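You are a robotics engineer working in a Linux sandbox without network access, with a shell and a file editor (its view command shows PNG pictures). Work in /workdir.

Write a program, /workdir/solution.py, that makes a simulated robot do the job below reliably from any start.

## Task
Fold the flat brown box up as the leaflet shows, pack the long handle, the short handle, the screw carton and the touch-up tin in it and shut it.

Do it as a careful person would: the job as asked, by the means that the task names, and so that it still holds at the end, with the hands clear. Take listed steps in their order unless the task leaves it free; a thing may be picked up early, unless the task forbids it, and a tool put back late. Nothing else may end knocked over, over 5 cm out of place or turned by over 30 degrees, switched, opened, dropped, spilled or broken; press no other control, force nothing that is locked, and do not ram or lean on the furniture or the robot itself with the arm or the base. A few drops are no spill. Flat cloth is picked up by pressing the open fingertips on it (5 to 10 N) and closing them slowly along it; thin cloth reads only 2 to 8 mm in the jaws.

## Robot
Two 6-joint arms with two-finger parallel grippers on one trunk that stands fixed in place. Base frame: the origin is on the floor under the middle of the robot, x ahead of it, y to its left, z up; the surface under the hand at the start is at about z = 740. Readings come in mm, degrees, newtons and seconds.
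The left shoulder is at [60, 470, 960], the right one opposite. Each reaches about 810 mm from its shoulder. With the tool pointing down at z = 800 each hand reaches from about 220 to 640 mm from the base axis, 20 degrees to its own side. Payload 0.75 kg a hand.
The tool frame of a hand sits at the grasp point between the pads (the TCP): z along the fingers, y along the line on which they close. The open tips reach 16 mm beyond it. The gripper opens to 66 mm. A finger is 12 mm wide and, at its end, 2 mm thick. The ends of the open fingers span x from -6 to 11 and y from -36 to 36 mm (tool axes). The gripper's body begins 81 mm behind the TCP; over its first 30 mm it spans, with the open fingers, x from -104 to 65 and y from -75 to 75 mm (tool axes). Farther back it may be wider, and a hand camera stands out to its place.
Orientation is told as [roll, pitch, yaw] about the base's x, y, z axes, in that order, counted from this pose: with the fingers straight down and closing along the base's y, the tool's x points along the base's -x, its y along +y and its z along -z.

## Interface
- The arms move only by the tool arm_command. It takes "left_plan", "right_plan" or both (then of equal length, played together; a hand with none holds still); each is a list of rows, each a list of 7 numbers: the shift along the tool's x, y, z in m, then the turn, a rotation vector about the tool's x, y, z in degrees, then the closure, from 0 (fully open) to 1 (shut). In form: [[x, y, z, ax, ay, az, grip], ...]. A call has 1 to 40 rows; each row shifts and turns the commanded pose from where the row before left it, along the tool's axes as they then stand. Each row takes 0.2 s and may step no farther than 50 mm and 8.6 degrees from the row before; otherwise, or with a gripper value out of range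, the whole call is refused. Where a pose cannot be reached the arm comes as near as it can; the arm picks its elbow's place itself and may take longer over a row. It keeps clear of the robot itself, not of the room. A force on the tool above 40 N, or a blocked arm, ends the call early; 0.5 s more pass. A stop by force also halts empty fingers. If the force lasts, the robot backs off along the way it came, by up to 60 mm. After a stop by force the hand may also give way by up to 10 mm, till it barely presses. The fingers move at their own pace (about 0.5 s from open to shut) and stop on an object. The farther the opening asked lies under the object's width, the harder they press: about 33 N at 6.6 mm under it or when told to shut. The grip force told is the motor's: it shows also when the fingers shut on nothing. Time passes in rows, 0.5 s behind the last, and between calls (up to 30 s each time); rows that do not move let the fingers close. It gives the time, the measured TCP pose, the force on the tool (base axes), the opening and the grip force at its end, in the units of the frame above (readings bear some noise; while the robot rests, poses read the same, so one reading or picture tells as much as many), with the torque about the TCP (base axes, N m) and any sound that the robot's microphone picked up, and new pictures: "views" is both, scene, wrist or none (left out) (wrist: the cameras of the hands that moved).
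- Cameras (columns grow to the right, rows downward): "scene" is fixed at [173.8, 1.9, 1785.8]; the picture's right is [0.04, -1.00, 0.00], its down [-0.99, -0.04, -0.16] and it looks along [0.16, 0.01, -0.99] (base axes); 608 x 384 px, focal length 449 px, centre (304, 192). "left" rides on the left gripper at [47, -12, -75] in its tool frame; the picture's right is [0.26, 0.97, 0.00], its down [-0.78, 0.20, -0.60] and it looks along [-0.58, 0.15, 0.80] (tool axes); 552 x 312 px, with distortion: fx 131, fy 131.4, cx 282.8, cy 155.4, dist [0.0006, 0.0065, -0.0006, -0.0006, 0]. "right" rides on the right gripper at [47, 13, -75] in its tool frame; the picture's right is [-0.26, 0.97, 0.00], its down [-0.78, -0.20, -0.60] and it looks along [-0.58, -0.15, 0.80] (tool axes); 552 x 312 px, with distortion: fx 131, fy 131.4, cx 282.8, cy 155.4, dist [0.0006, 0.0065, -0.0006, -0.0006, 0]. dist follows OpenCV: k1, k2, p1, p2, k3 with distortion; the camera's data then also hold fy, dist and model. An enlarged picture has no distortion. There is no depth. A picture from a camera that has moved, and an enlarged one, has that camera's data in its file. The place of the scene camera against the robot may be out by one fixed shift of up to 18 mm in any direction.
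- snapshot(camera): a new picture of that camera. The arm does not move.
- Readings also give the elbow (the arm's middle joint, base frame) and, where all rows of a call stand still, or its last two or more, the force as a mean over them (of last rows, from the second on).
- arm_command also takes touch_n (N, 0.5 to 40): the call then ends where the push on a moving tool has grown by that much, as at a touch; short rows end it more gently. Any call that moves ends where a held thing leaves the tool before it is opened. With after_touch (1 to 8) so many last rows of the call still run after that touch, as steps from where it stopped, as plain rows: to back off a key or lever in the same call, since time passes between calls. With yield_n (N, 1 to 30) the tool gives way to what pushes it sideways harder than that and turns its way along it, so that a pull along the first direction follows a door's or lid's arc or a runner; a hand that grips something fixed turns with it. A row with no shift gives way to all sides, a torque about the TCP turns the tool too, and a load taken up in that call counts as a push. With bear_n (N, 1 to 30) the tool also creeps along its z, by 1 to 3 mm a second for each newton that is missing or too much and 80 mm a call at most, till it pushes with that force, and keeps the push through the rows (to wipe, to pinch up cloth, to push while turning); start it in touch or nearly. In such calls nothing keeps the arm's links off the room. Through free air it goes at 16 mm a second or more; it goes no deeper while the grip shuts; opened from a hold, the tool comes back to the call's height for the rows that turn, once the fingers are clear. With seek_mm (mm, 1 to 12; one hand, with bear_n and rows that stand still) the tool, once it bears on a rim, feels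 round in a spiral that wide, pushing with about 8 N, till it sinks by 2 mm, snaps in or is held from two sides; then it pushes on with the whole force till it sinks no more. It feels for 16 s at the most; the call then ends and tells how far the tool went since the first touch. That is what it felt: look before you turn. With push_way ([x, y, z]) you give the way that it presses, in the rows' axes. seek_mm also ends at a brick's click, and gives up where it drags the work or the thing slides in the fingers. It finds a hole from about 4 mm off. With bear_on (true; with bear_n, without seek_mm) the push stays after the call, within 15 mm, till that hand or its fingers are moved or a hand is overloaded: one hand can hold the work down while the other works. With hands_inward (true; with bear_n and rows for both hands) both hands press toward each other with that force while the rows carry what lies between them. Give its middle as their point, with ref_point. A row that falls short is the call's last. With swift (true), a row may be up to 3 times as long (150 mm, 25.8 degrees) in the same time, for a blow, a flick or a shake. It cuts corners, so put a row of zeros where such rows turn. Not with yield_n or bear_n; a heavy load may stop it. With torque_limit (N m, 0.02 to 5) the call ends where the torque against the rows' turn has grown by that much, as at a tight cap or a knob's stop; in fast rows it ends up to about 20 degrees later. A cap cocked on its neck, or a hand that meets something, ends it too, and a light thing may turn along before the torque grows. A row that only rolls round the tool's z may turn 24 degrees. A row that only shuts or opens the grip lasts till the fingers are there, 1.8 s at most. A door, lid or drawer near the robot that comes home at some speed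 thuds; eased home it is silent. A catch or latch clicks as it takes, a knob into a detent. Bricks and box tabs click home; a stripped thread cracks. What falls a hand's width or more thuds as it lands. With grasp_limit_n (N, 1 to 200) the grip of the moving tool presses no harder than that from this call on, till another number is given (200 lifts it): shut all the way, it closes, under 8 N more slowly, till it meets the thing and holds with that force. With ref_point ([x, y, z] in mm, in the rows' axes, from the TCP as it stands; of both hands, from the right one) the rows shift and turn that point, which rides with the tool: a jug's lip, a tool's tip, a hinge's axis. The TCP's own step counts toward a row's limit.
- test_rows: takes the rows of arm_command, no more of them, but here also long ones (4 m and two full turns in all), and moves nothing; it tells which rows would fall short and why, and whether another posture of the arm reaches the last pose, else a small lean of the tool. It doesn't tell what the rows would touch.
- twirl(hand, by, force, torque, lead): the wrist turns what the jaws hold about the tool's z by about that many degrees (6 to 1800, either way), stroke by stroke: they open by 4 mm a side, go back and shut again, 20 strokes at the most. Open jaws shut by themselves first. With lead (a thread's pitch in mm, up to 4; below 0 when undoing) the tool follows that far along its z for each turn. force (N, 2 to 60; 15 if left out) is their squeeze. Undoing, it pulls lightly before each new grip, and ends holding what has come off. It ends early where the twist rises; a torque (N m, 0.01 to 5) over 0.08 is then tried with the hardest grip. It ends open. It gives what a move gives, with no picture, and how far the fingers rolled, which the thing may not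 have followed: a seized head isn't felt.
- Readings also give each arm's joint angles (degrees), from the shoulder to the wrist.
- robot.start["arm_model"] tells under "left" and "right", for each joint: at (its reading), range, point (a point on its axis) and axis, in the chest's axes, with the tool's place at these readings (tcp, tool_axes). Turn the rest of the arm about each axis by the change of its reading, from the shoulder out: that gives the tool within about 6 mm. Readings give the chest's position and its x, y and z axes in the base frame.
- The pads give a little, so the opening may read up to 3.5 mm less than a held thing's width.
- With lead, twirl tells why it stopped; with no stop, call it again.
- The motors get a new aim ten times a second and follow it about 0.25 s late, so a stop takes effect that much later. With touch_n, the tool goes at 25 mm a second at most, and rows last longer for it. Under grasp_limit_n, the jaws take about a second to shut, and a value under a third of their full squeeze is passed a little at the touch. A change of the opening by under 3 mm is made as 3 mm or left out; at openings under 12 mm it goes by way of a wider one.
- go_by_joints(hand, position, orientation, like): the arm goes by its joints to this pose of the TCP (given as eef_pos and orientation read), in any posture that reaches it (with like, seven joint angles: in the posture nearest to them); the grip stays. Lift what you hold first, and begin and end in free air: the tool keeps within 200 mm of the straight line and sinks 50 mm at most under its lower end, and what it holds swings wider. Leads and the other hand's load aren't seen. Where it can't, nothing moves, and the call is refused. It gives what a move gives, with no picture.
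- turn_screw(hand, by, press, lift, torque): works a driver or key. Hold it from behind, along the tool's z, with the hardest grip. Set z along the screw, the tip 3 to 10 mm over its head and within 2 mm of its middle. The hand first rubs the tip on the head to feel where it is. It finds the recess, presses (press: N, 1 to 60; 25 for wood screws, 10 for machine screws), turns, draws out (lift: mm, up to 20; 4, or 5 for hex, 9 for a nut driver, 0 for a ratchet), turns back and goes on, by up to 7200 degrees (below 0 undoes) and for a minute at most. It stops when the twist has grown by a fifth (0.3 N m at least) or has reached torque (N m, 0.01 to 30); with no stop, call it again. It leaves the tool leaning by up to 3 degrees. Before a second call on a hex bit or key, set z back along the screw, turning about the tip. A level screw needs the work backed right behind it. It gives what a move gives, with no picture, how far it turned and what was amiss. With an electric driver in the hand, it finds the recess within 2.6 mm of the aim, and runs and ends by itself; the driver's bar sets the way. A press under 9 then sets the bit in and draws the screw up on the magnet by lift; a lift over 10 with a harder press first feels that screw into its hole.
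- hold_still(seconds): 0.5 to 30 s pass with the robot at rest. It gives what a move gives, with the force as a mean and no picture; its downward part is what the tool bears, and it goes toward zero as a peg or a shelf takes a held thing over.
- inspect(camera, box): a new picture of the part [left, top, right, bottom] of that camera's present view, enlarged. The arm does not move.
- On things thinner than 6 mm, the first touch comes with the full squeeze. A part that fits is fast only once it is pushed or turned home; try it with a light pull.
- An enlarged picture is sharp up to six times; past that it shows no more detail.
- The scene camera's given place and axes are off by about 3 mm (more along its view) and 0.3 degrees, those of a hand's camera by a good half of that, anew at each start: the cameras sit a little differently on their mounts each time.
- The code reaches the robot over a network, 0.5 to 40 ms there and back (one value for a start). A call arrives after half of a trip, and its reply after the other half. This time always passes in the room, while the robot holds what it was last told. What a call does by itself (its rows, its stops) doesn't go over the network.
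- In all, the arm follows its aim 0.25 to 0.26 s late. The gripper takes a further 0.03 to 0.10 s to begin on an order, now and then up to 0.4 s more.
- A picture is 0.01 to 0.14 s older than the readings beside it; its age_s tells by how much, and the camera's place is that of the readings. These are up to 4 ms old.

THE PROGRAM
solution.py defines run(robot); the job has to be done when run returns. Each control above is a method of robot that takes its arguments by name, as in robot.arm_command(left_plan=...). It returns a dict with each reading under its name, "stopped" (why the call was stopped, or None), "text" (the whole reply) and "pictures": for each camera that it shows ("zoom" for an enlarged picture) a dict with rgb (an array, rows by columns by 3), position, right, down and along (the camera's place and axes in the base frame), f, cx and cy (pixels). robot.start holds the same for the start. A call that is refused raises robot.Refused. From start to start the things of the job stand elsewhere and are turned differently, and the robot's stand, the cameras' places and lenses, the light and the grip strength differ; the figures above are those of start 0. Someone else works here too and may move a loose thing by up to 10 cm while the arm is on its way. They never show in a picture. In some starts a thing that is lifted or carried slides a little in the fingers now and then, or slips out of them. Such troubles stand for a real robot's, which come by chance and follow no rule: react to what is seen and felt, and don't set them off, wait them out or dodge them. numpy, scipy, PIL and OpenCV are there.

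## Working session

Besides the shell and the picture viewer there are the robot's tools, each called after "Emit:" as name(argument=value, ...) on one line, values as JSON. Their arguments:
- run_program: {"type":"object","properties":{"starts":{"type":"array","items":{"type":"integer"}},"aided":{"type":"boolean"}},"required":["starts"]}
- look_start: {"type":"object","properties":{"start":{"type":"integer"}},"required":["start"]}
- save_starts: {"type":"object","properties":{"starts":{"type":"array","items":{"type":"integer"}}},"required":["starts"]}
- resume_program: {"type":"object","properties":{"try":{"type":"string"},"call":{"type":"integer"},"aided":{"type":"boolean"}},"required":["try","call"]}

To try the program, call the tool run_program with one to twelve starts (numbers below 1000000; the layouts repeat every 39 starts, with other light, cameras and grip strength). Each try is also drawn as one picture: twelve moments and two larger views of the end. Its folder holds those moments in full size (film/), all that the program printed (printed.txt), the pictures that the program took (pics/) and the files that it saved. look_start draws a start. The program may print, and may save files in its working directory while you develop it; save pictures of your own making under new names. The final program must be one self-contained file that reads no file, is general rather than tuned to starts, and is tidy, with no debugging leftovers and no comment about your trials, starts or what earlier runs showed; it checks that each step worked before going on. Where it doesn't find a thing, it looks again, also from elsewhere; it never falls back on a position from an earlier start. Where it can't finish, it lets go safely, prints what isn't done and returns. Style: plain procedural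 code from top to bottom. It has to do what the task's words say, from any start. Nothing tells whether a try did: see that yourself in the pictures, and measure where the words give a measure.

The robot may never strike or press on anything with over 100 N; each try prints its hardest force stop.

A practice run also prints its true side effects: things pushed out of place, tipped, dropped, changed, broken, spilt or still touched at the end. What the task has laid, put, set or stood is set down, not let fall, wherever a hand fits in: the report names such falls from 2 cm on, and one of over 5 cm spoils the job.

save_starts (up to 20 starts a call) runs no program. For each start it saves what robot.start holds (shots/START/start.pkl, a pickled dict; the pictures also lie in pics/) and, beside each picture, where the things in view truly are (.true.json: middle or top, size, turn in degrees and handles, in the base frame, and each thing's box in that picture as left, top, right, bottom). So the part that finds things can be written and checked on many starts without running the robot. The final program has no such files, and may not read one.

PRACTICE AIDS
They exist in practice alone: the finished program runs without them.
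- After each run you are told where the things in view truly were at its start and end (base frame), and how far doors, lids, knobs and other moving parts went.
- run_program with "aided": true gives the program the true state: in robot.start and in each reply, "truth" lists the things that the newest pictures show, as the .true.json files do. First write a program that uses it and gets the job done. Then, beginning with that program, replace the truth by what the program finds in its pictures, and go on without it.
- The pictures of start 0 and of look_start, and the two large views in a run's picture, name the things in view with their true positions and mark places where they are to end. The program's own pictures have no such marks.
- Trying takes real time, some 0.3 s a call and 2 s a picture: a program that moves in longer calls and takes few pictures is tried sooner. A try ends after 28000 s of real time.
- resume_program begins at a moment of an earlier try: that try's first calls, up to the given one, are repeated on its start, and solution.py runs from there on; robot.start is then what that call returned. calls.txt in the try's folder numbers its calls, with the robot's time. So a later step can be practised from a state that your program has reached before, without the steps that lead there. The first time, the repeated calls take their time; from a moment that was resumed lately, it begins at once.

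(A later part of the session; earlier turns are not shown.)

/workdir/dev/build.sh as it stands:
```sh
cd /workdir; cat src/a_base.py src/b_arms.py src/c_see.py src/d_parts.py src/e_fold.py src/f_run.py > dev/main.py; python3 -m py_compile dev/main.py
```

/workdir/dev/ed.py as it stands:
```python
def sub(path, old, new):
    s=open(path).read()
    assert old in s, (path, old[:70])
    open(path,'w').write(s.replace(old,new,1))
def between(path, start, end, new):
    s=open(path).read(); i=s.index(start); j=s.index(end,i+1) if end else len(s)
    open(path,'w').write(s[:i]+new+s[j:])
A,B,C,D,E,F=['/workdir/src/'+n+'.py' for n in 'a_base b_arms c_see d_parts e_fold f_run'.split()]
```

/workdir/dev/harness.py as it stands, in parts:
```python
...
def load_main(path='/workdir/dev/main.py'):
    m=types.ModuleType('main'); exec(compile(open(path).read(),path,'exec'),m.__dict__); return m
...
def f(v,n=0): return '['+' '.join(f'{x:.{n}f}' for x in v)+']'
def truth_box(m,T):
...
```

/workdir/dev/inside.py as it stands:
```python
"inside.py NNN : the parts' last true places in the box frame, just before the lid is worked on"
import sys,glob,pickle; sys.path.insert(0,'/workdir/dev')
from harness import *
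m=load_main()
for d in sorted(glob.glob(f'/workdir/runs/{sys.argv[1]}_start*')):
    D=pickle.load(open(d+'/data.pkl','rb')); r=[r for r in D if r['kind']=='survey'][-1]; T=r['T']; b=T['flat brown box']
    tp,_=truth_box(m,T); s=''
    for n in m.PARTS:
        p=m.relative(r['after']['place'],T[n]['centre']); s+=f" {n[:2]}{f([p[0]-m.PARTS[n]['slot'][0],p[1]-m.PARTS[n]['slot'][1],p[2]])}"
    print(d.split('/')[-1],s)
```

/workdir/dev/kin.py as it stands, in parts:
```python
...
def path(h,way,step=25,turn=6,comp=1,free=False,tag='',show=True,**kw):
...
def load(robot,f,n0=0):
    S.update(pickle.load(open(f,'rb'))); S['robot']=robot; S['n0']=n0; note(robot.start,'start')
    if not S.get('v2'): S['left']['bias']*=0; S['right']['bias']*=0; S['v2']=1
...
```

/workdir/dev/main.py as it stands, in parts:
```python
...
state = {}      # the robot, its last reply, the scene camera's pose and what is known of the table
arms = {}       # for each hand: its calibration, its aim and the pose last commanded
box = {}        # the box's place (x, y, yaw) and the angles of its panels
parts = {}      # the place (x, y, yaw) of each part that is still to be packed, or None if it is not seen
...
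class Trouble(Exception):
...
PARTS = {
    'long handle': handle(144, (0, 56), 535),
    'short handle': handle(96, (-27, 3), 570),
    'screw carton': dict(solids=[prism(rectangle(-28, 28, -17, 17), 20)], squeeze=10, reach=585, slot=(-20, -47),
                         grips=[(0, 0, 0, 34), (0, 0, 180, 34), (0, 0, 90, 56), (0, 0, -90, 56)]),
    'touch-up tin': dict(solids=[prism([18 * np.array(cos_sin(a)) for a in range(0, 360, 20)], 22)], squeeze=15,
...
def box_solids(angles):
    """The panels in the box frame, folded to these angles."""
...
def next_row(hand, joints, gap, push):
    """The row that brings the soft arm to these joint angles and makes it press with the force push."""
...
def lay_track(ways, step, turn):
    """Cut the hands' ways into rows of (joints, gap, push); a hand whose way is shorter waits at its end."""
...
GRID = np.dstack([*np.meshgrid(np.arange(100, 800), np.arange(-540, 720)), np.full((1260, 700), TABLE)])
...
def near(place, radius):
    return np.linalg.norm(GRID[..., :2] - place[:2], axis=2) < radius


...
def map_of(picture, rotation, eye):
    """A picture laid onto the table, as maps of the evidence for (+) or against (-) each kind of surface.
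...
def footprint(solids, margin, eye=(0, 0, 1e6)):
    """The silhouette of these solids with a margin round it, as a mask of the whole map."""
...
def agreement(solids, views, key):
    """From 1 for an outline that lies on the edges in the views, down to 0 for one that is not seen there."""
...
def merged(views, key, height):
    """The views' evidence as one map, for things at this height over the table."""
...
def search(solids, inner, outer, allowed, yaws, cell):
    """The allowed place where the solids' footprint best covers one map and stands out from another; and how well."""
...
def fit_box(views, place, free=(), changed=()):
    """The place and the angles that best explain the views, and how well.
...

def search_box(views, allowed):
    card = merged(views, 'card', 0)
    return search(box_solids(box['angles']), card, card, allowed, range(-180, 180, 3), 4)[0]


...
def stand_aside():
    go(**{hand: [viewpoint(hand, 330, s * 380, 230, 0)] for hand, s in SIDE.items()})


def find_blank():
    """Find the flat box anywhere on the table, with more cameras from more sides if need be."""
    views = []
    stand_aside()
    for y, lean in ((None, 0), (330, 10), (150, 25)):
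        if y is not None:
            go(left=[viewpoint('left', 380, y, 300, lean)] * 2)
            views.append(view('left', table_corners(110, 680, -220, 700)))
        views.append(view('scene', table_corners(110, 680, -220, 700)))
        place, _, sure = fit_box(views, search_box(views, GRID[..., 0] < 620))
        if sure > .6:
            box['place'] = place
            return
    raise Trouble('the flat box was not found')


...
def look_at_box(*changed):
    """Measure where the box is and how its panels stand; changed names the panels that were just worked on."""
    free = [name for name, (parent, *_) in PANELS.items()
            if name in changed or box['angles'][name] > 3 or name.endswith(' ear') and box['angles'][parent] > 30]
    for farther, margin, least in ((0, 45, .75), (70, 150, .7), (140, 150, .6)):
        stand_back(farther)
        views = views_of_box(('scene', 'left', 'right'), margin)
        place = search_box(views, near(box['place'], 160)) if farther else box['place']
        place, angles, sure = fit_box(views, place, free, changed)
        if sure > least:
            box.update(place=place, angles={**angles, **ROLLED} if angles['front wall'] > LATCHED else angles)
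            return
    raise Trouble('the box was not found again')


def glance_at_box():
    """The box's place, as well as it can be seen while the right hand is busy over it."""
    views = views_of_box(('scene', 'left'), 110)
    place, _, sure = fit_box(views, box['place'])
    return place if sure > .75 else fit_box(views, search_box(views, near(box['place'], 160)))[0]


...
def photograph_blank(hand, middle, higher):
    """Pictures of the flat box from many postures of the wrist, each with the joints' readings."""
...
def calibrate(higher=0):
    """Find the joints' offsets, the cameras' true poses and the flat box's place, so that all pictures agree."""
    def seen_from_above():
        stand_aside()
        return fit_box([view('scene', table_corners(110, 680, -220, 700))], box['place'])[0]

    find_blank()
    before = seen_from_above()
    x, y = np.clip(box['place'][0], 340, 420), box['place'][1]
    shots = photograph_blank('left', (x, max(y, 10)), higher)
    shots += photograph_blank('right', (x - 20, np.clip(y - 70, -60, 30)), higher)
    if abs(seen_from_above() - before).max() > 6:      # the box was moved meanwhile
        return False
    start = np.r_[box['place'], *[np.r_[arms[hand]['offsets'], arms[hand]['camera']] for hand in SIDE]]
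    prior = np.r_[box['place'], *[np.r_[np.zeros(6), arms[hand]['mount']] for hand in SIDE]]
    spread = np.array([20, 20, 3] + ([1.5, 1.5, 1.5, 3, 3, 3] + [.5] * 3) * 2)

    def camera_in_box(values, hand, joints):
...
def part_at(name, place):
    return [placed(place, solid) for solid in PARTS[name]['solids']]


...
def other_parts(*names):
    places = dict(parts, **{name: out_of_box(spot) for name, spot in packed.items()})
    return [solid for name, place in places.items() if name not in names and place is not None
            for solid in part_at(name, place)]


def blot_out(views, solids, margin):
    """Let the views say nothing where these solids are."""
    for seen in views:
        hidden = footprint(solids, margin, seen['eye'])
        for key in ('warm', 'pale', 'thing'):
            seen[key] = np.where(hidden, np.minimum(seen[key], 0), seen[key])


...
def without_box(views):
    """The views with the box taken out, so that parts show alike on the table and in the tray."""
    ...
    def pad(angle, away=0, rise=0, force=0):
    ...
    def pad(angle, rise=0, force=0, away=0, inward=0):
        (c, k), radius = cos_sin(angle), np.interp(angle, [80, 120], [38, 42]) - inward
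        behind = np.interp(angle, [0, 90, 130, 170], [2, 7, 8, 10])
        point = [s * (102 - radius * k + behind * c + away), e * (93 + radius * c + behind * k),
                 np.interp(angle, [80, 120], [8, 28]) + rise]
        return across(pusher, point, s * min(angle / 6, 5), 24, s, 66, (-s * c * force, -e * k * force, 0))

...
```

View /workdir/dev/refit.png

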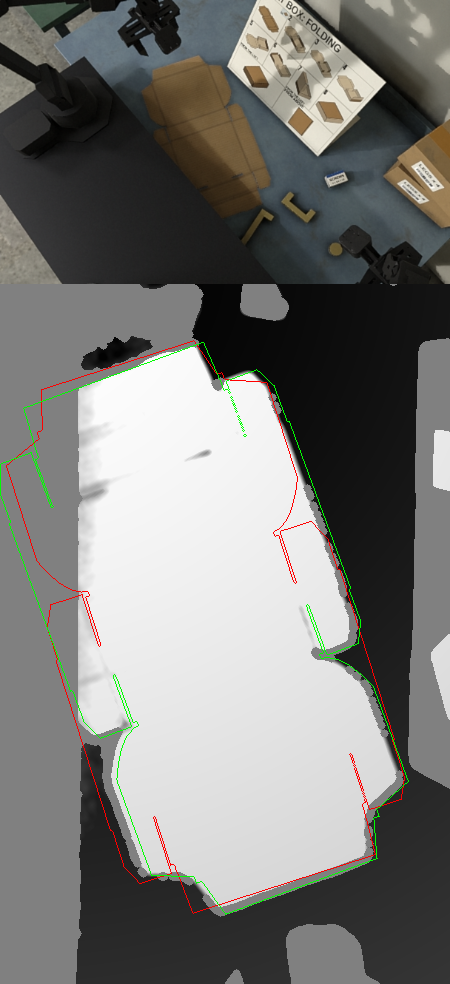

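```bash
cd /workdir && cat > dev/e18.py <<'E'
from ed import *
sub(C,'''def search_box(views, allowed):
    card = merged(views, 'card', 0)
    return search(box_solids(box['angles']), card, card, allowed, range(-180, 180, 3), 4)[0]
''','''def search_box(views, allowed, yaw):
    """The allowed place, turned by up to 90 degrees from this yaw, where the box is most likely to be."""
    card = merged(views, 'card', 0)
    return search(box_solids(box['angles']), card, card, allowed, yaw + np.arange(-90, 90, 3), 4)[0]


def search_nearby(views):
    return search_box(views, near(box['place'], 160), box['place'][2])
''')
sub(C,'''    """Find the flat box anywhere on the table, with more cameras from more sides if need be."""
    views = []
    stand_aside()
    for y, lean in ((None, 0), (330, 10), (150, 25)):
''','''    """Find the flat box anywhere on the table and either way round, with more cameras from more sides if need be."""
    views = []
    stand_aside()
    for y, lean, least in ((None, 0, .8), (330, 10, .7), (150, 25, .6)):
''')
sub(C,'''        place, _, sure = fit_box(views, search_box(views, GRID[..., 0] < 620))
        if sure > .6:
''','''        fits = [fit_box(views, search_box(views, GRID[..., 0] < 620, yaw)) for yaw in (0, 180)]
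        place, _, sure = max(fits, key=lambda fit: fit[2])
        if sure > least:
''')
sub(C,"place = search_box(views, near(box['place'], 160)) if farther else box['place']","place = search_nearby(views) if farther else box['place']")
sub(C,"fit_box(views, search_box(views, near(box['place'], 160)))[0]","fit_box(views, search_nearby(views))[0]")
E
PYTHONPATH=dev python3 dev/e18.py && sh dev/build.sh && awk 'length>120' dev/main.py
cat > dev/blankall.py <<'E'
"replay the first find_blank of many runs: both ways round"
import sys,pickle,glob; sys.path.insert(0,'/workdir/dev')
from harness import *
m=load_main(); out=[]
for d in sorted(x for g in sys.argv[1:] for x in glob.glob(f'/workdir/runs/{g}/data.pkl')):
    R=[r for r in pickle.load(open(d,'rb')) if r['kind']=='find_blank']
    if not R: continue
    r=R[0]; m.box.update(place=np.zeros(3),angles=dict.fromkeys(m.PANELS,0.)); tp,ta=truth_box(m,r['T'])
    V=[m.map_of(*r['shots'][0])]
    fits=[m.fit_box(V,m.search_box(V,m.GRID[...,0]<620,y)) for y in(0,180)]
    out.append(f"{d.split('start')[1][:3]}:{fits[0][2]:.2f}/{fits[1][2]:.2f}"+('' if abs(fits[0][0]-tp)[2]<2.5 and abs(fits[0][0]-tp).max()<25 else f(fits[0][0]-tp)))
print(' '.join(out))
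E
cat > dev/calfeas.py <<'E'
import sys,pickle,copy; sys.path.insert(0,'dev')
from harness import *
m=load_main(); d=pickle.load(open('runs/103_start243/ck27.pkl','rb')); m.state.update(d['state']); m.box.update(d['box'])
def go(left=(),right=(),step=25,turn=6,rubbing=False,**o):
    for p in m.lay_track({h:w for h,w in(('left',left),('right',right)) if w},step,turn):
        for h in p: m.next_row(h,*p[h])
m.go=go; m.state['reply']['pictures']={'left':0,'right':0}
rng=np.random.default_rng(0)
for hand,xs,ys in(('left',(340,380,420),(10,100,150,200,230,260,300,350,400)),('right',(320,360,400),(-60,-15,30))):
  for x in xs:
    row=''
    for y in ys:
        for hi in(0,20,40):
            m.arms.update(copy.deepcopy(d['arms'])); m.arms[hand]['offsets']=rng.normal(0,1,6)*[1,1,1,2,2,2]; m.stand_aside()
            try: m.photograph_blank(hand,(x,y),hi); row+='.'
            except m.Trouble: row+='X'
        row+=' '
    print(hand,x,row)
E
(python3 dev/blankall.py '103*' '102*' '098*' '097*' > dev/sw1.txt 2>&1 & python3 dev/calfeas.py; python3 dev/blankall.py '09[0-6]*'; wait); cat dev/sw1.txt
```

```text
left 340 ... ... ... X.. X.. XX. XX. XX. XX. 
left 380 ... ... ... ... X.. X.. XX. XX. XX. 
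left 420 ... ... ... ... ... X.. X.. XX. XX. 
right 320 ... ... ... 
right 360 ... ... ... 
right 400 ... ... ... 
155:0.99/0.56 167:1.00/0.50 184:1.00/0.47 200:0.99/0.45 201:1.00/0.51 202:1.00/0.56 203:1.00/0.50 204:1.00/0.55 205:1.00/0.57 206:1.00/0.50 207:1.00/0.54 208:1.00/0.47 209:1.00/0.53 210:0.96/0.64 212:0.99/0.50
210:0.96/0.64 212:0.99/0.50 221:1.00/0.69 222:1.00/0.47 223:1.00/0.58 224:1.00/0.53 225:0.99/0.60 226:1.00/0.69 221:1.00/0.69 224:1.00/0.53 227:1.00/0.44 228:1.00/0.50 229:1.00/0.45 230:1.00/0.48 231:1.00/0.47 232:1.00/0.73 239:1.00/0.48 248:0.99/0.47 281:1.00/0.49 294:0.99/0.40 243:1.00/0.50 244:1.00/0.61 245:1.00/0.44 246:0.99/0.44 247:1.00/0.47 249:0.98/0.65 250:1.00/0.49 251:0.99/0.46
```

```bash
cd /workdir && PYTHONPATH=dev python3 - <<'E'
from ed import *
sub(C,"(x, max(y, 10)), higher)","(x, np.clip(y, 10, 170)), higher)")
E
sh dev/build.sh; grep '^#' runs/103_start250/out.txt | grep -v "look_at_box\|glance" | cut -c1-220; grep -c test_rows runs/103_start250/calls.txt; grep -n "pick_up\|release" runs/103_start250/out.txt | cut -c1-150 | sed -n 10,40p; sed -i 's/\[-1\]; T=r/[-1:]\n    if not r: continue\n    r=r[0]; T=r/' dev/inside.py; python3 dev/inside.py 103
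```

```text
# 4 find_blank 2s [444.5 162.0 -10.5] err[10.4 9.5 -0.2]  sure 1.00
# 27 calibrate 8s True [437.8 147.6 -11.0] err[3.5 -4.8 -0.7]  sure 1.00 [1.0 0.2 -0.1 -0.9 -2.4 1.1] [-0.3 0.9 -0.9 -1.6 2.3 2.2] scene[4 -17 -9]
# 32 survey 10s long [468 -149]err[3 -5 -0]z748 short[224 -224]err[2 -2 0]z748 screw[364 -350]err[-2 -2 -0]z750 touch[563 -172]err[0 -4 0]z751 edge190
# 36 look_at_part 2s long [465 -150]err[0 -6 -1]z748
# 57 find_blank 2s [393.8 39.8 -2.5] err[1.8 -3.6 -0.8]  sure 1.00
# 78 calibrate 6s True [390.9 38.6 -2.5] err[-0.9 -4.8 -0.8]  sure 1.00 [1.2 -0.2 0.5 -1.0 -2.6 1.3] [-0.3 0.5 -0.2 -1.5 2.0 2.3] scene[-4 -13 -11]
# 310 survey 10s long [363 -222]err[-3 -4 -1]z748 short[220 -224]err[-2 -2 -2]z748 screw[362 -350]err[-4 -2 -1]z750 touch[560 -174]err[-2 -6 0]z751 edge249
# 314 look_at_part 2s long [362 -222]err[-4 -4 -1]z748
# 652 look_at_part 3s short None
#! Moving the short handle: the short handle is not where it was
# 668 survey 9s short[220 -224]err[-2 -2 -2]z748 screw[361 -350]err[-5 -2 -1]z750 touch[561 -175]err[-2 -7 0]z751 edge240
# 805 look_at_part 3s short None
#! Moving the short handle: the short handle is not where it was
# 821 survey 9s short[220 -224]err[-2 -2 -4]z748 screw[361 -350]err[-5 -2 -1]z750 touch[560 -174]err[-2 -6 0]z751 edge246
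# 1025 look_at_part 2s short[219 -224]err[-3 -2 -1]z748
# 1036 look_at_part 2s short[437 -234]err[-3 -6 -1]z748
# 1056 look_at_part 2s screw[360 -351]err[-6 -4 -1]z750
# 1075 look_at_part 0s touch[560 -174]err[-3 -6 0]z751
# 1097 survey 2s  edge191
#! The box is folded, packed and shut.
668
258:325 release  l[-11 331 242]e[3 -0 5]F[0 0 0]g66 R[-1 45 110]e[2 1 0]F[-1 -1 -5]g25 
261:651 pick_up  l[-11 330 243]e[3 0 5]F[-1 -0 -0]g66 R[-151 -168 100]e[3 -1 -1]F[2 -0 4]g64 
275:804 pick_up  l[-12 333 243]e[3 2 5]F[0 1 0]g66 R[-152 -186 98]e[2 1 -1]F[2 0 4]g64 
289:1024 pick_up  l[-12 333 244]e[3 2 6]F[0 -0 0]g66 R[-169 -142 95]e[2 -0 -1]F[2 2 4]g64 
291:1026 pick_up  l[-12 333 244]e[3 2 6]F[0 0 -0]g66 R[-175 -141 17]e[0 0 -1]F[1 1 3]g38 
292:1027 pick_up  l[-12 333 244]e[3 2 6]F[0 0 0]g66 R[-176 -144 17]e[-1 -2 -2]F[1 1 0]g16/20 
293:1028 pick_up  l[-12 333 244]e[3 2 6]F[1 -0 0]g66 R[-174 -142 58]e[1 -0 -4]F[0 -1 -9]g16/21 
296:1031 release  l[-12 333 244]e[3 2 6]F[-0 -1 0]g66 R[92 -174 104]e[4 -1 -3]F[-1 -1 -5]g25 
297:1034 pick_up  l[-12 333 244]e[3 2 6]F[-1 -1 0]g66 R[50 -191 95]e[2 0 -1]F[10 6 -2]g64 
298:1035 pick_up  l[-12 333 244]e[3 2 6]F[0 0 -0]g66 R[48 -192 94]e[2 0 -2]F[10 6 -3]g64 
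300:1037 pick_up  l[-12 333 244]e[3 2 6]F[0 0 -1]g66 R[50 -194 17]e[2 -0 -1]F[2 2 3]g38 
301:1038 pick_up  l[-12 333 244]e[3 2 6]F[-1 -0 1]g66 R[48 -196 17]e[0 -1 -3]F[6 3 2]g16/21 
302:1039 pick_up  l[-12 333 244]e[3 2 6]F[1 0 1]g66 R[49 -196 55]e[1 -2 -6]F[-1 -0 -8]g16/21 
309:1048 release  l[-12 333 244]e[3 2 6]F[-0 -0 -1]g66 R[-22 16 108]e[2 1 -1]F[-1 -2 -6]g25 
312:1055 pick_up  l[-12 333 244]e[3 2 6]F[-0 -1 1]g66 R[-19 -302 97]e[2 0 1]F[1 1 3]g65 
314:1057 pick_up  l[-12 333 244]e[3 2 6]F[0 0 -1]g66 R[-20 -304 19]e[2 0 1]F[2 2 4]g56 
315:1058 pick_up  l[-12 333 244]e[3 2 6]F[-0 0 1]g66 R[-23 -307 17]e[-1 -2 -2]F[4 1 -0]g33/8 
316:1059 pick_up  l[-12 333 244]e[3 2 6]F[-0 -0 -0]g66 R[-20 -306 60]e[2 -2 -1]F[-2 -1 -5]g33/8 
322:1067 release  l[-12 333 244]e[3 2 6]F[0 -0 0]g66 R[-15 -46 107]e[2 1 -2]F[-1 -0 -5]g43 
325:1074 pick_up  l[-11 339 244]e[3 2 6]F[-0 0 0]g66 R[172 -109 94]e[2 1 -2]F[-16 -10 -1]g66 
327:1076 pick_up  l[-11 339 244]e[3 2 6]F[0 -0 1]g66 R[170 -109 16]e[1 1 -2]F[-0 1 2]g57 
328:1077 pick_up  l[-11 338 244]e[3 1 6]F[-0 0 -0]g66 R[167 -111 14]e[-1 -1 -6]F[12 8 5]g33/13 
329:1078 pick_up  l[-11 338 244]e[3 1 6]F[-0 0 -0]g66 R[171 -109 59]e[2 1 -2]F[2 1 -4]g33/12 
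335:1086 release  l[-11 338 244]e[3 1 6]F[-1 1 1]g66 R[55 -19 107]e[2 1 -2]F[-1 0 -5]g45 
103_start243  lo[-0 -6 11] sh[-1 -3 11] sc[-0 2 13] to[1 -7 14]
103_start245  lo[7 -6 11] sh[0 -7 11] sc[3 -0 13] to[8 -7 14]
103_start246  lo[-2 1 11] sh[-5 2 11] sc[-3 2 13] to[-6 -1 14]
103_start247  lo[2 -4 11] sh[2 -4 11] sc[-0 3 13] to[5 -4 14]
103_start249  lo[-2 2 11] sh[-5 -1 11] sc[-6 4 13] to[-1 0 14]
103_start250  lo[0 3 11] sh[3 5 11] sc[2 8 13] to[3 3 14]
103_start251  lo[5 -1 11] sh[-4 0 11] sc[-3 7 13] to[1 -0 14]
```

```bash
cd /workdir && cat > dev/showpart.py <<'E'
"showpart.py run call: the close look at a part"
import sys,pickle; sys.path.insert(0,'/workdir/dev')
from harness import *
import cv2,glob
m=load_main(); run=sys.argv[1]; D=pickle.load(open(f'/workdir/runs/{run}/data.pkl','rb')); tiles=[]
for n in map(int,sys.argv[2:]):
    i=[k for k,r in enumerate(D) if r['n']==n and r['kind']=='look_at_part'][0]; r=D[i]; name=r['args'][0]
    m.box.update(r['before']); m.parts.update(D[i-1]['parts']); place=m.parts[name]
    pic,R,eye=r['shots'][0]; V=m.without_box([m.map_of(pic,R,eye)]); m.blot_out(V,m.other_parts(name),2)
    key='pale' if 'carton' in name else 'warm'; yaws=[0] if 'tin' in name else range(-180,180,6)
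    p,sc=m.search(m.PARTS[name]['solids'],m.merged(V,key,11),m.merged(V,'thing',11),m.near(place,25),yaws,2)
    print(n,place,p,round(sc,2),round(m.agreement(m.part_at(name,p),V,'thing'),2),round(m.agreement(m.part_at(name,place),V,'thing'),2))
    im=cv2.resize(pic['rgb'],(500,int(500*pic['rgb'].shape[0]/pic['rgb'].shape[1]))); c=V[0]['thing']; g=np.dstack([128+127*np.clip(c,-1,1)]*3).astype(np.uint8)
    cv2.drawContours(g,cv2.findContours(m.footprint(m.part_at(name,place),0,eye).astype(np.uint8),cv2.RETR_LIST,cv2.CHAIN_APPROX_NONE)[0],-1,(255,0,0),1)
    x,y=(place[:2]-m.CORNER).astype(int); g=np.pad(g,((125,125),(125,125),(0,0)))[y:y+250,x:x+250]
    tiles.append(np.vstack([np.pad(im,((0,max(0,450-im.shape[0])),(0,0),(0,0)))[:450],cv2.resize(g,(500,500))]))
cv2.imwrite('/workdir/dev/refit.png',np.hstack(tiles)[...,::-1])
E
python3 dev/showpart.py 103_start250 652 805 1025
```

```text
652 [ 220.  -224.5  -92. ] [ 224.5 -221.5  -90. ] 0.38 0.72 1.0
805 [ 220.  -224.5  -92. ] [ 240.5 -233.5   84. ] 0.4 0.49 1.0
1025 [ 220.  -224.5  -94. ] [ 216.5 -223.5  -96. ] 0.58 0.96 0.98
```

View /workdir/dev/refit.png

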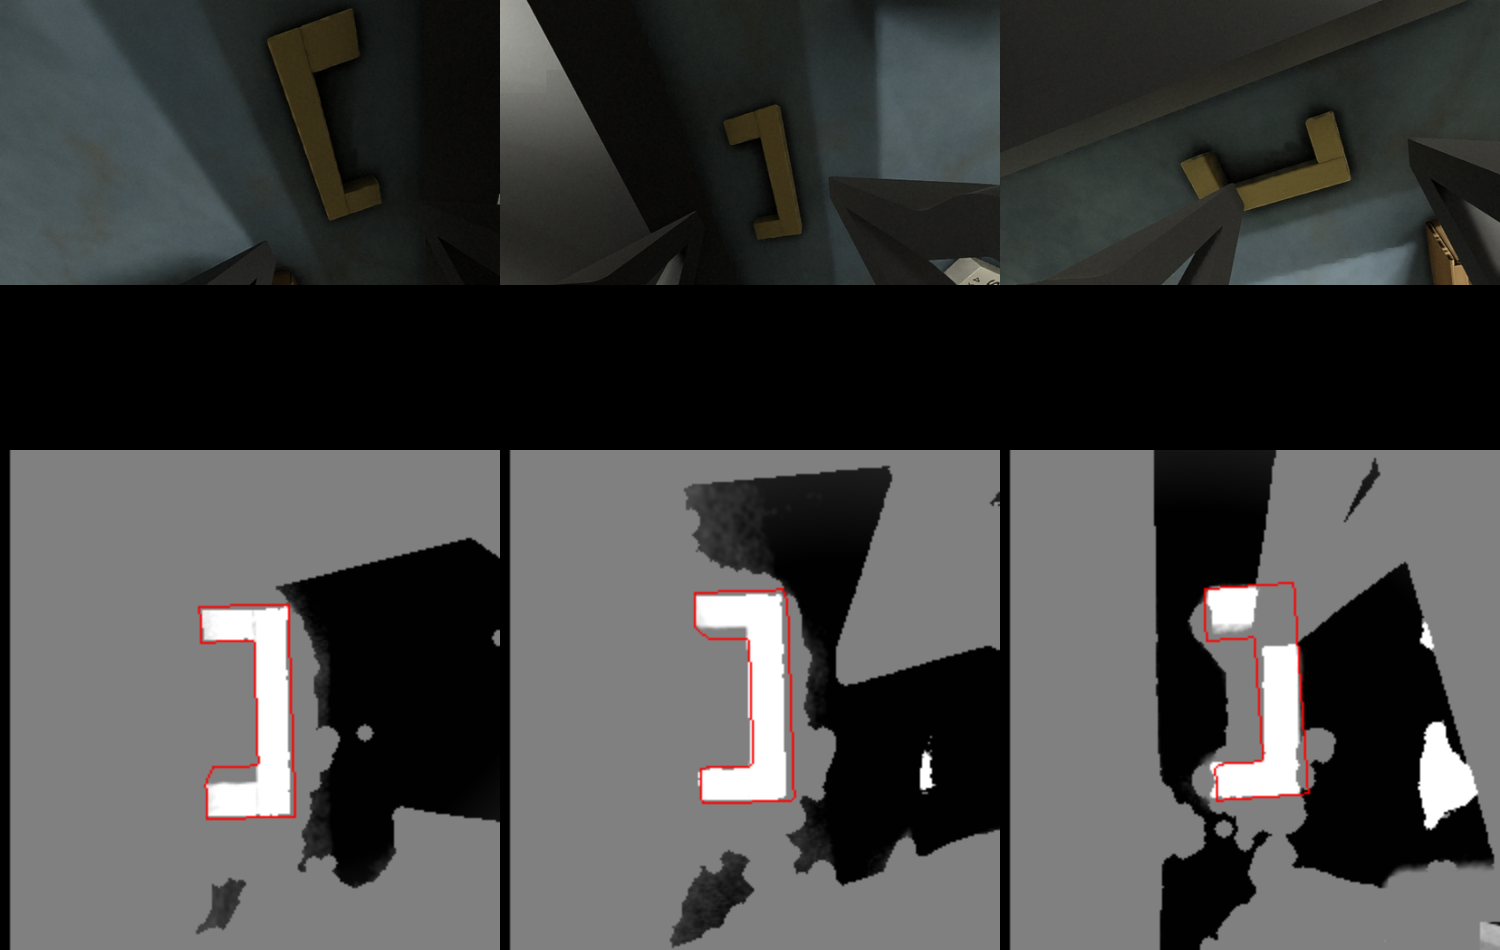

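```bash
cd /workdir; ls; wc -l src/*.py dev/main.py; cat src/d_parts.py
```

```text
__pycache__
dev
fallback_086.py
fallback_090.py
fallback_095.py
fallback_098.py
fallback_099.py
fallback_102.py
pics
runs
shots
solution.py
src
src_ctx10
src_ctx11
src_ctx12
src_ctx13
src_ctx14
src_ctx7
src_ctx8
src_ctx9
start0
   128 src/a_base.py
   235 src/b_arms.py
   519 src/c_see.py
   334 src/d_parts.py
   413 src/e_fold.py
   164 src/f_run.py
  1793 dev/main.py
  3586 total
# ---------------------------------------------------------------- finding and moving the parts

NO_GRASP = 'no grasp is within reach'
DESCENT = (40, 22, 14, 8, 4, 3.5)   # the fingertips' heights in setting a part down
BODY = np.array([(x, y, -81) for x in (-104, -48, 9, 65) for y in (-75, -25, 25, 75)])  # of the gripper, in tool axes


def part_at(name, place):
    return [placed(place, solid) for solid in PARTS[name]['solids']]


def out_of_box(spot):
    """A place (u, v, turn) in the box as a place (x, y, yaw) on the table."""
    return np.r_[placed(box['place'], [*spot[:2], 0])[:2], box['place'][2] + spot[2]]


def in_tray(place):
    u, v, _ = relative(box['place'], [*place[:2], 0])
    return box['angles']['front wall'] > LATCHED and abs(u) < 102 and abs(v) < 95


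def other_parts(*names):
    places = dict(parts, **{name: out_of_box(spot) for name, spot in packed.items()})
    return [solid for name, place in places.items() if name not in names and place is not None
            for solid in part_at(name, place)]


def blot_out(views, solids, margin):
    """Let the views say nothing where these solids are."""
    for seen in views:
        hidden = footprint(solids, margin, seen['eye'])
        for key in ('warm', 'pale', 'thing'):
            seen[key] = np.where(hidden, np.minimum(seen[key], 0), seen[key])


def tray_mouth():
    return [placed(box['place'], MOUTH)] if box['angles']['front wall'] > LATCHED else []


def without_box(views):
    """The views with the box taken out, so that parts show alike on the table and in the tray."""
    views = [dict(seen) for seen in views]
    blot_out(views, box_at(box['place'], box['angles']), 3)
    for seen in views:
        inside, brass, colourless = footprint(tray_mouth(), 0, seen['eye']), seen['brass'], seen['colourless']
        for key, evidence in (('warm', brass), ('pale', colourless), ('thing', np.maximum(brass, colourless))):
            seen[key] = np.where(inside, evidence, seen[key])
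    return views


def fit_part(name, views, allowed, strict=False):
    """A part's place in the views, or None if it is not clearly there."""
    key = 'pale' if name == 'screw carton' else 'warm'
    yaws = [0] if name == 'touch-up tin' else range(-180, 180, 6)
    place, score = search(PARTS[name]['solids'], merged(views, key, 11), merged(views, 'thing', 11), allowed, yaws, 2)
    place = climb(lambda values: covered(part_at(name, values), views, 'thing'), place, [3, 3, 4], 3)
    sure = agreement(part_at(name, place), views, 'thing')
    return place if (score > .65 and sure > .72 if strict else score > .42 and sure > .6) else None


def find_leaflet(views):
    """The place of the leaflet's foot. It leans away from the robot."""
    def score(place):
        return covered([placed(place, LEAFLET)], views, 'paper')

    places = [(x, y, yaw) for x in range(490, 790, 25) for y in range(-100, 401, 60) for yaw in (-9, 0, 9)]
    return climb(score, max(places, key=score), [8, 16, 3], 3)


def find_table_top(views):
    """Where nothing bigger than a part stands on the table. Its legs and struts are as blue, but narrow."""
    broad = np.any([shrunk(grown(seen['blue'], 3), 20) for seen in views], axis=0)
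    right_end = CORNER[1] + np.argmax(broad[:, 200:460].mean(1) > .25) - 6
    return shrunk(grown(broad, 60), 48) & (GRID[..., 1] > right_end)


def find_edge(views):
    """The x from which on the blue table top is seen."""
    share = np.any([seen['blue'] for seen in views], axis=0)[90:940, 70:240].mean(0)
    step = share[12:] - share[:-12]
    return CORNER[0] + 70 + np.flatnonzero(step > max(step.max() / 2, .15)).max(initial=0)


def find_headroom():
    """For each cell: how far it is from the tall things at the back of the table; below 0 among them."""
    low = [*box_at(box['place'], box['angles']), placed(state['leaflet'], LEAFLET * [.25, 1, .25])]
    tall = ~state['bare'] & ~footprint(low, 15) & (GRID[..., 0] > 600)
    return distance_to(tall) - distance_to(~tall)


def find_parts(views):
    """Check that the packed parts are in their places, and find the others on the table or in the tray."""
    rest = without_box(views)
    sought = [name for name in PARTS
              if name not in packed or covered(part_at(name, out_of_box(packed[name])), rest, 'thing') < 0]
    parts.update(dict.fromkeys(PARTS))
    blot_out(rest, other_parts(*sought), 5)
    allowed = (GRID[..., 0] < 720) & ~footprint(box_at(box['place'], box['angles']), 8) | footprint(tray_mouth(), 0)
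    for strict in (True, False):     # the clearly seen parts first, so that none is taken for a half hidden one
        for name in sought:
            if parts[name] is None:
                parts[name] = fit_part(name, rest, allowed, strict)
                if parts[name] is not None:
                    blot_out(rest, part_at(name, parts[name]), 4)
                    packed.pop(name, None)
    return all(parts[name] is not None for name in sought)


def survey():
    """Find the parts, the bare table and what stands on it, from more places if need be."""
    views = []
    if tray_mouth():
        go(right=[viewpoint('right', *box['place'][:2], 170, 0)] * 2, turn=8)
        views.append(view('right', placed(box['place'], MOUTH * [1.2, 1.2, 1])))
    for number, (x, y, lean) in enumerate(((400, -430, 5), (420, -270, 15), (330, -200, 25), (480, -380, 20))):
        go(right=[viewpoint('right', x, y, 250, lean)] * 2, turn=8)
        if number == 0:
            views.append(view('scene', table_corners(180, 760, -500, 400)))
        views.append(view('right', table_corners(180, 720, -500, 120)))
        if number > 0 and find_parts(views):
            break
    state.update(bare=find_table_top(views), edge=find_edge(views), leaflet=find_leaflet(views))
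    state['headroom'] = find_headroom()


def parking_places(name, taken):
    """Free places for a part beside the box, the handiest first."""
    leaflet = placed(state['leaflet'], LEAFLET)
    room = distance_to(taken | grown(~state['bare'], 10) | footprint([leaflet, *other_parts(name)], 10))
    low, high = np.vstack(PARTS[name]['solids']).min(0), np.vstack(PARTS[name]['solids']).max(0)
    spots = np.array([(x, y, 0) for x in np.linspace(low[0], high[0], 9) for y in (low[1], 0, high[1])])
    options = []
    for x in range(280, 600, 12):
        for y in range(-460, -190, 12):
            for yaw in range(-180, 180, 45):
                columns, rows = (placed((x, y, yaw), spots)[:, :2] - CORNER).astype(int).T
                gaps = room[rows, columns]
                if gaps.min() > 4 and np.linalg.norm([x - 60, y + 470]) < 560:
                    cost = 8 * max(0, 14 - gaps.min()) + gaps.mean() + np.hypot(x - 420, y + 280) / 12
                    options.append((cost, (x, y, yaw)))
    return [place for _, place in sorted(options)[:60]]


def grasp_point(grasp, place, height, gap):
    """The waypoint for a grasp of a part at place, with the lower fingertip this high when the jaws are open."""
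    x, y, rotation, opening = grasp
    spot = np.array([x, y, height + 3 * in_tray(place) + abs(rotation[2, 1]) * opening / 2])
    spot[:2] += ((lowest_corner(rotation)[0] - 3) * rotation[:, 0] + 6 * rotation[:, 2])[:2]
    return waypoint(spot, rotation, 0, gap, place=place)


def robot_allows(goal, margin):
    """Whether the right hand can come down to this pose and keep this margin toward the trunk."""
    now, above = arms['right']['joints'], joints_for('right', goal[0] + [0, 0, 90], goal[1])
    poses = [arms['right']['command'], forward('right', (now + above) / 2), forward('right', above)]
    poses.append((poses[-1][0] - [margin, 0, 96], poses[-1][1]))
    rows = [[*(end - start) @ axes / 1000, *rotvec(axes.T @ rotation), 0]
            for (start, axes), (end, rotation) in zip(poses, poses[1:])]
    return 'fall short' not in state['robot'].test_rows(right_plan=np.array(rows).tolist())['text']


def within_reach(goal):
    for rise in (0, 90):
        joints = joints_for('right', goal[0] + [0, 0, rise], goal[1])
        if joints is None or joints[2] < 19 or abs(joints[5]) > 160 or abs(joints[3]) > 80 or not 20 < joints[4] < 120:
            return False
    return np.linalg.norm(wrist_of('right', *goal[:2])) < REACH


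def headroom(goal):
    """How far the gripper's body stays from tall things at this pose."""
    columns, rows = np.clip((goal[0] + BODY @ goal[1].T)[:, :2] - CORNER, 0, [699, 1259]).astype(int).T
    return state['headroom'][rows, columns].min()


def reachable_goal(grasp, width, goals):
    for goal in goals:
        drop = grasp_point(grasp, goal, 3, width)
        if headroom(drop) > 10 and within_reach(drop):
            return goal
    return None


def choose_grasp(name, goals, into_box):
    """The most upright grasp that reaches the part and one of the goals, with room for the fingers and the gripper.

    Into the box a part goes held by its middle and nearly upright; to be moved on the table it may be held askew.
    Grasps like one that has just failed at this place are shunned.
    """
    place, margin = parts[name], (10, 18, 4)[state['balks'] % 3]
    failed = [rotation for position, rotation in state['failed'] if np.linalg.norm(position[:2] - place[:2]) < 15]
    walls = [solid for solid in box_at(box['place'], box['angles']) if solid[:, 2].max() > TABLE + 20]
    room = np.minimum(distance_to(footprint(other_parts(name), 0)), distance_to(footprint(walls, 0)) - 12)
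    postures = [(lean, 0) for lean in range(-15, 16, 5)]
    if not into_box:
        postures = [(lean, tilt) for lean in range(-40, 31, 5) for tilt in (0, -5, 5, -10, 10)]
    options = []
    for x, y, turn, width in PARTS[name]['grips']:
        for opening in (min(66, width + 22), min(66, width + 12)) if abs(x) < 20 or not into_box else ():
            fingers = [(x, y, 0) + rot(z=turn) @ [dx, s * (opening / 2 + 5), 0] for s in (-1, 1) for dx in (-6, 6)]
            columns, rows = (placed(place, fingers)[:, :2] - CORNER).astype(int).T
            cost = abs(x) + (width + 22 - opening) + 6 * max(0, 10 - room[rows, columns].min())
            for lean, tilt in postures:
                grasp = x, y, rot(z=turn) @ rot(y=lean) @ rot(x=tilt) @ DOWN, opening
                pick = grasp_point(grasp, place, 3, width)
                risk = 1.2 * max(0, np.linalg.norm(wrist_of('right', *pick[:2])) - PARTS[name]['reach'])
                risk += 3 * max(0, 20 - headroom(pick))
                risk += sum(max(0, 25 - np.linalg.norm(rotvec(rotation.T @ pick[1])) / 2) for rotation in failed)
                if room[rows, columns].min() > -4 and not (into_box and risk > 30):
                    options.append((cost + risk + abs(lean) + 2.5 * abs(tilt), width, grasp))
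    for _, width, grasp in sorted(options, key=lambda option: option[0]):
        pick = grasp_point(grasp, place, 3, width)
        if within_reach(pick):
            goal = reachable_goal(grasp, width, goals)
            if goal is not None and robot_allows(pick, margin) and robot_allows(grasp_point(grasp, goal, 3, width), 4):
                return grasp, width, goal
    return None


def look_at_part(name):
    """Measure a part's place anew with the right hand's camera; None if it is no longer about there."""
    place = parts[name]
    views = without_box([view('right', placed(place, prism(rectangle(-95, 95, -60, 60), 20)))])
    blot_out(views, other_parts(name), 2)
    parts[name] = fit_part(name, views, near(place, 25))
    if parts[name] is not None and 'handle' not in name:
        period = 180 if name == 'screw carton' else 1e-6
        parts[name][2] = place[2] + (parts[name][2] - place[2] + period / 2) % period - period / 2


def pick_up(name, grasp, width):
    """Look at a part from above, take it and lift it clear. Gives the place where it lay."""
    hover = grasp_point(grasp, parts[name], 80, 66)
    go(right=[stay('right', rise=max(0, hover[0][2] - aim('right')[0][2])), hover, hover], turn=8)
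    look_at_part(name)
    place = parts[name]
    if place is None:
        raise Trouble(f'the {name} is not where it was')
    go(right=[grasp_point(grasp, place, height, grasp[3]) for height in (35, 22, 10, 3, 2)], step=12)
    go(right=[grasp_point(grasp, place, 3.5, 0)] * 10, grasp_limit_n=PARTS[name]['squeeze'])
    parts[name] = None
    if not -5 < gap_of('right') - width < 4:
        raise Trouble(f'the jaws did not close on the {name}')
    go(right=[grasp_point(grasp, place, height, 0) for height in (12, 25, 79 if in_tray(place) else 45)], step=20)
    return place


def lower_into_box(grasp, goal):
    """Take the held part over the front wall and then low along to its slot, unless the box is moved meanwhile."""
    u, v, _ = relative(box['place'], [*goal[:2], 0])
    outside, inside = (out_of_box((u, at, goal[2] - box['place'][2])) for at in (-175, min(v, -42)))
    if not in_tray(aim('right')[0]):
        go(right=[grasp_point(grasp, outside, height, 0) for height in (45, 82)], step=20)
    for leg in ([(inside, 79), (inside, 51)], [(inside, 40)] + [(goal, height) for height in DESCENT]):
        go(right=[grasp_point(grasp, place, height, 0) for place, height in leg], step=18)
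        seen = glance_at_box()
        if np.linalg.norm(seen - box['place']) > 10:
            box['place'] = seen
            return False
    return True


def release(name, grasp, width, goal):
    held = -5 < gap_of('right') - width < 4
    go(right=[grasp_point(grasp, goal, 3.5 + rise, min(66, width + 9)) for rise in (0, 0, 0, 87)], step=15)
    if not held:
        raise Trouble(f'the {name} was lost on the way')


def set_down(name, grasp, width, goal):
    """Carry the held part at its present height to a place on the table and set it down."""
    cruise = aim('right')[0][2] - grasp_point(grasp, goal, 0, 0)[0][2]
    go(right=[grasp_point(grasp, goal, cruise, 0)], step=20)
    go(right=[grasp_point(grasp, goal, height, 0) for height in DESCENT], step=12)
    release(name, grasp, width, goal)
    parts[name] = np.array(goal, float)


def pack_part(name, taken, grasp, width, slot):
    """Put a part into its slot; if the box is moved from under it, put it back on the table."""
    place = pick_up(name, grasp, width)
    if lower_into_box(grasp, slot):
        release(name, grasp, width, slot)
        packed[name] = (*PARTS[name]['slot'], slot[2] - box['place'][2])
    else:
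        print(f'The box was moved while the {name} was on its way.')
        goals = parking_places(name, taken | footprint(box_at(box['place'], box['angles']), 45))
        go(right=[stay('right', rise=TABLE + 97 - aim('right')[0][2])], step=15)
        set_down(name, grasp, width, reachable_goal(grasp, width, goals) or place)
    look_at_box()


def shift_part(name, taken, into_box=False):
    """Move a part into its slot if that is wanted and within reach, else to a place that is not taken."""
    place, plan = parts[name], None
    try:
        if place is None:
            raise Trouble(f'the {name} was not found')
        plan = into_box and choose_grasp(name, [out_of_box((*PARTS[name]['slot'], turn)) for turn in (0, 180)], True)
        if plan:
            pack_part(name, taken, *plan)
        elif plan := choose_grasp(name, parking_places(name, taken), False):
            pick_up(name, *plan[:2])
            set_down(name, *plan)
        else:
            raise Trouble(NO_GRASP)
    except Trouble as trouble:
        print(f'Moving the {name}: {trouble}')
        state['balks'] += str(trouble) in (TRUNK, NO_GRASP)
        if plan:
            state['failed'].append((place, grasp_point(plan[0], place, 0, 0)[1]))
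        let_go()
        look_at_box()
        survey()


def swept(places):
    """The part of the table that the flat box and the fingers round it cover, at and between these places."""
    outlines = [placed(place, prism(rectangle(-half, half, -front, 350), 0))
                for place in places for half, front in ((115, 192), (150, 150))]
    return footprint([np.vstack(outlines)], 22)


def clear_the_way(taken):
    """Move the parts that lie on the taken part of the table out of it."""
    for _ in range(9):
        in_the_way = [name for name, place in parts.items()
                      if place is None or (footprint(part_at(name, place), 0) & taken).any()]
        if not in_the_way:
            return
        shift_part(in_the_way[0], taken)
    raise Trouble('the parts could not be moved out of the way')
```

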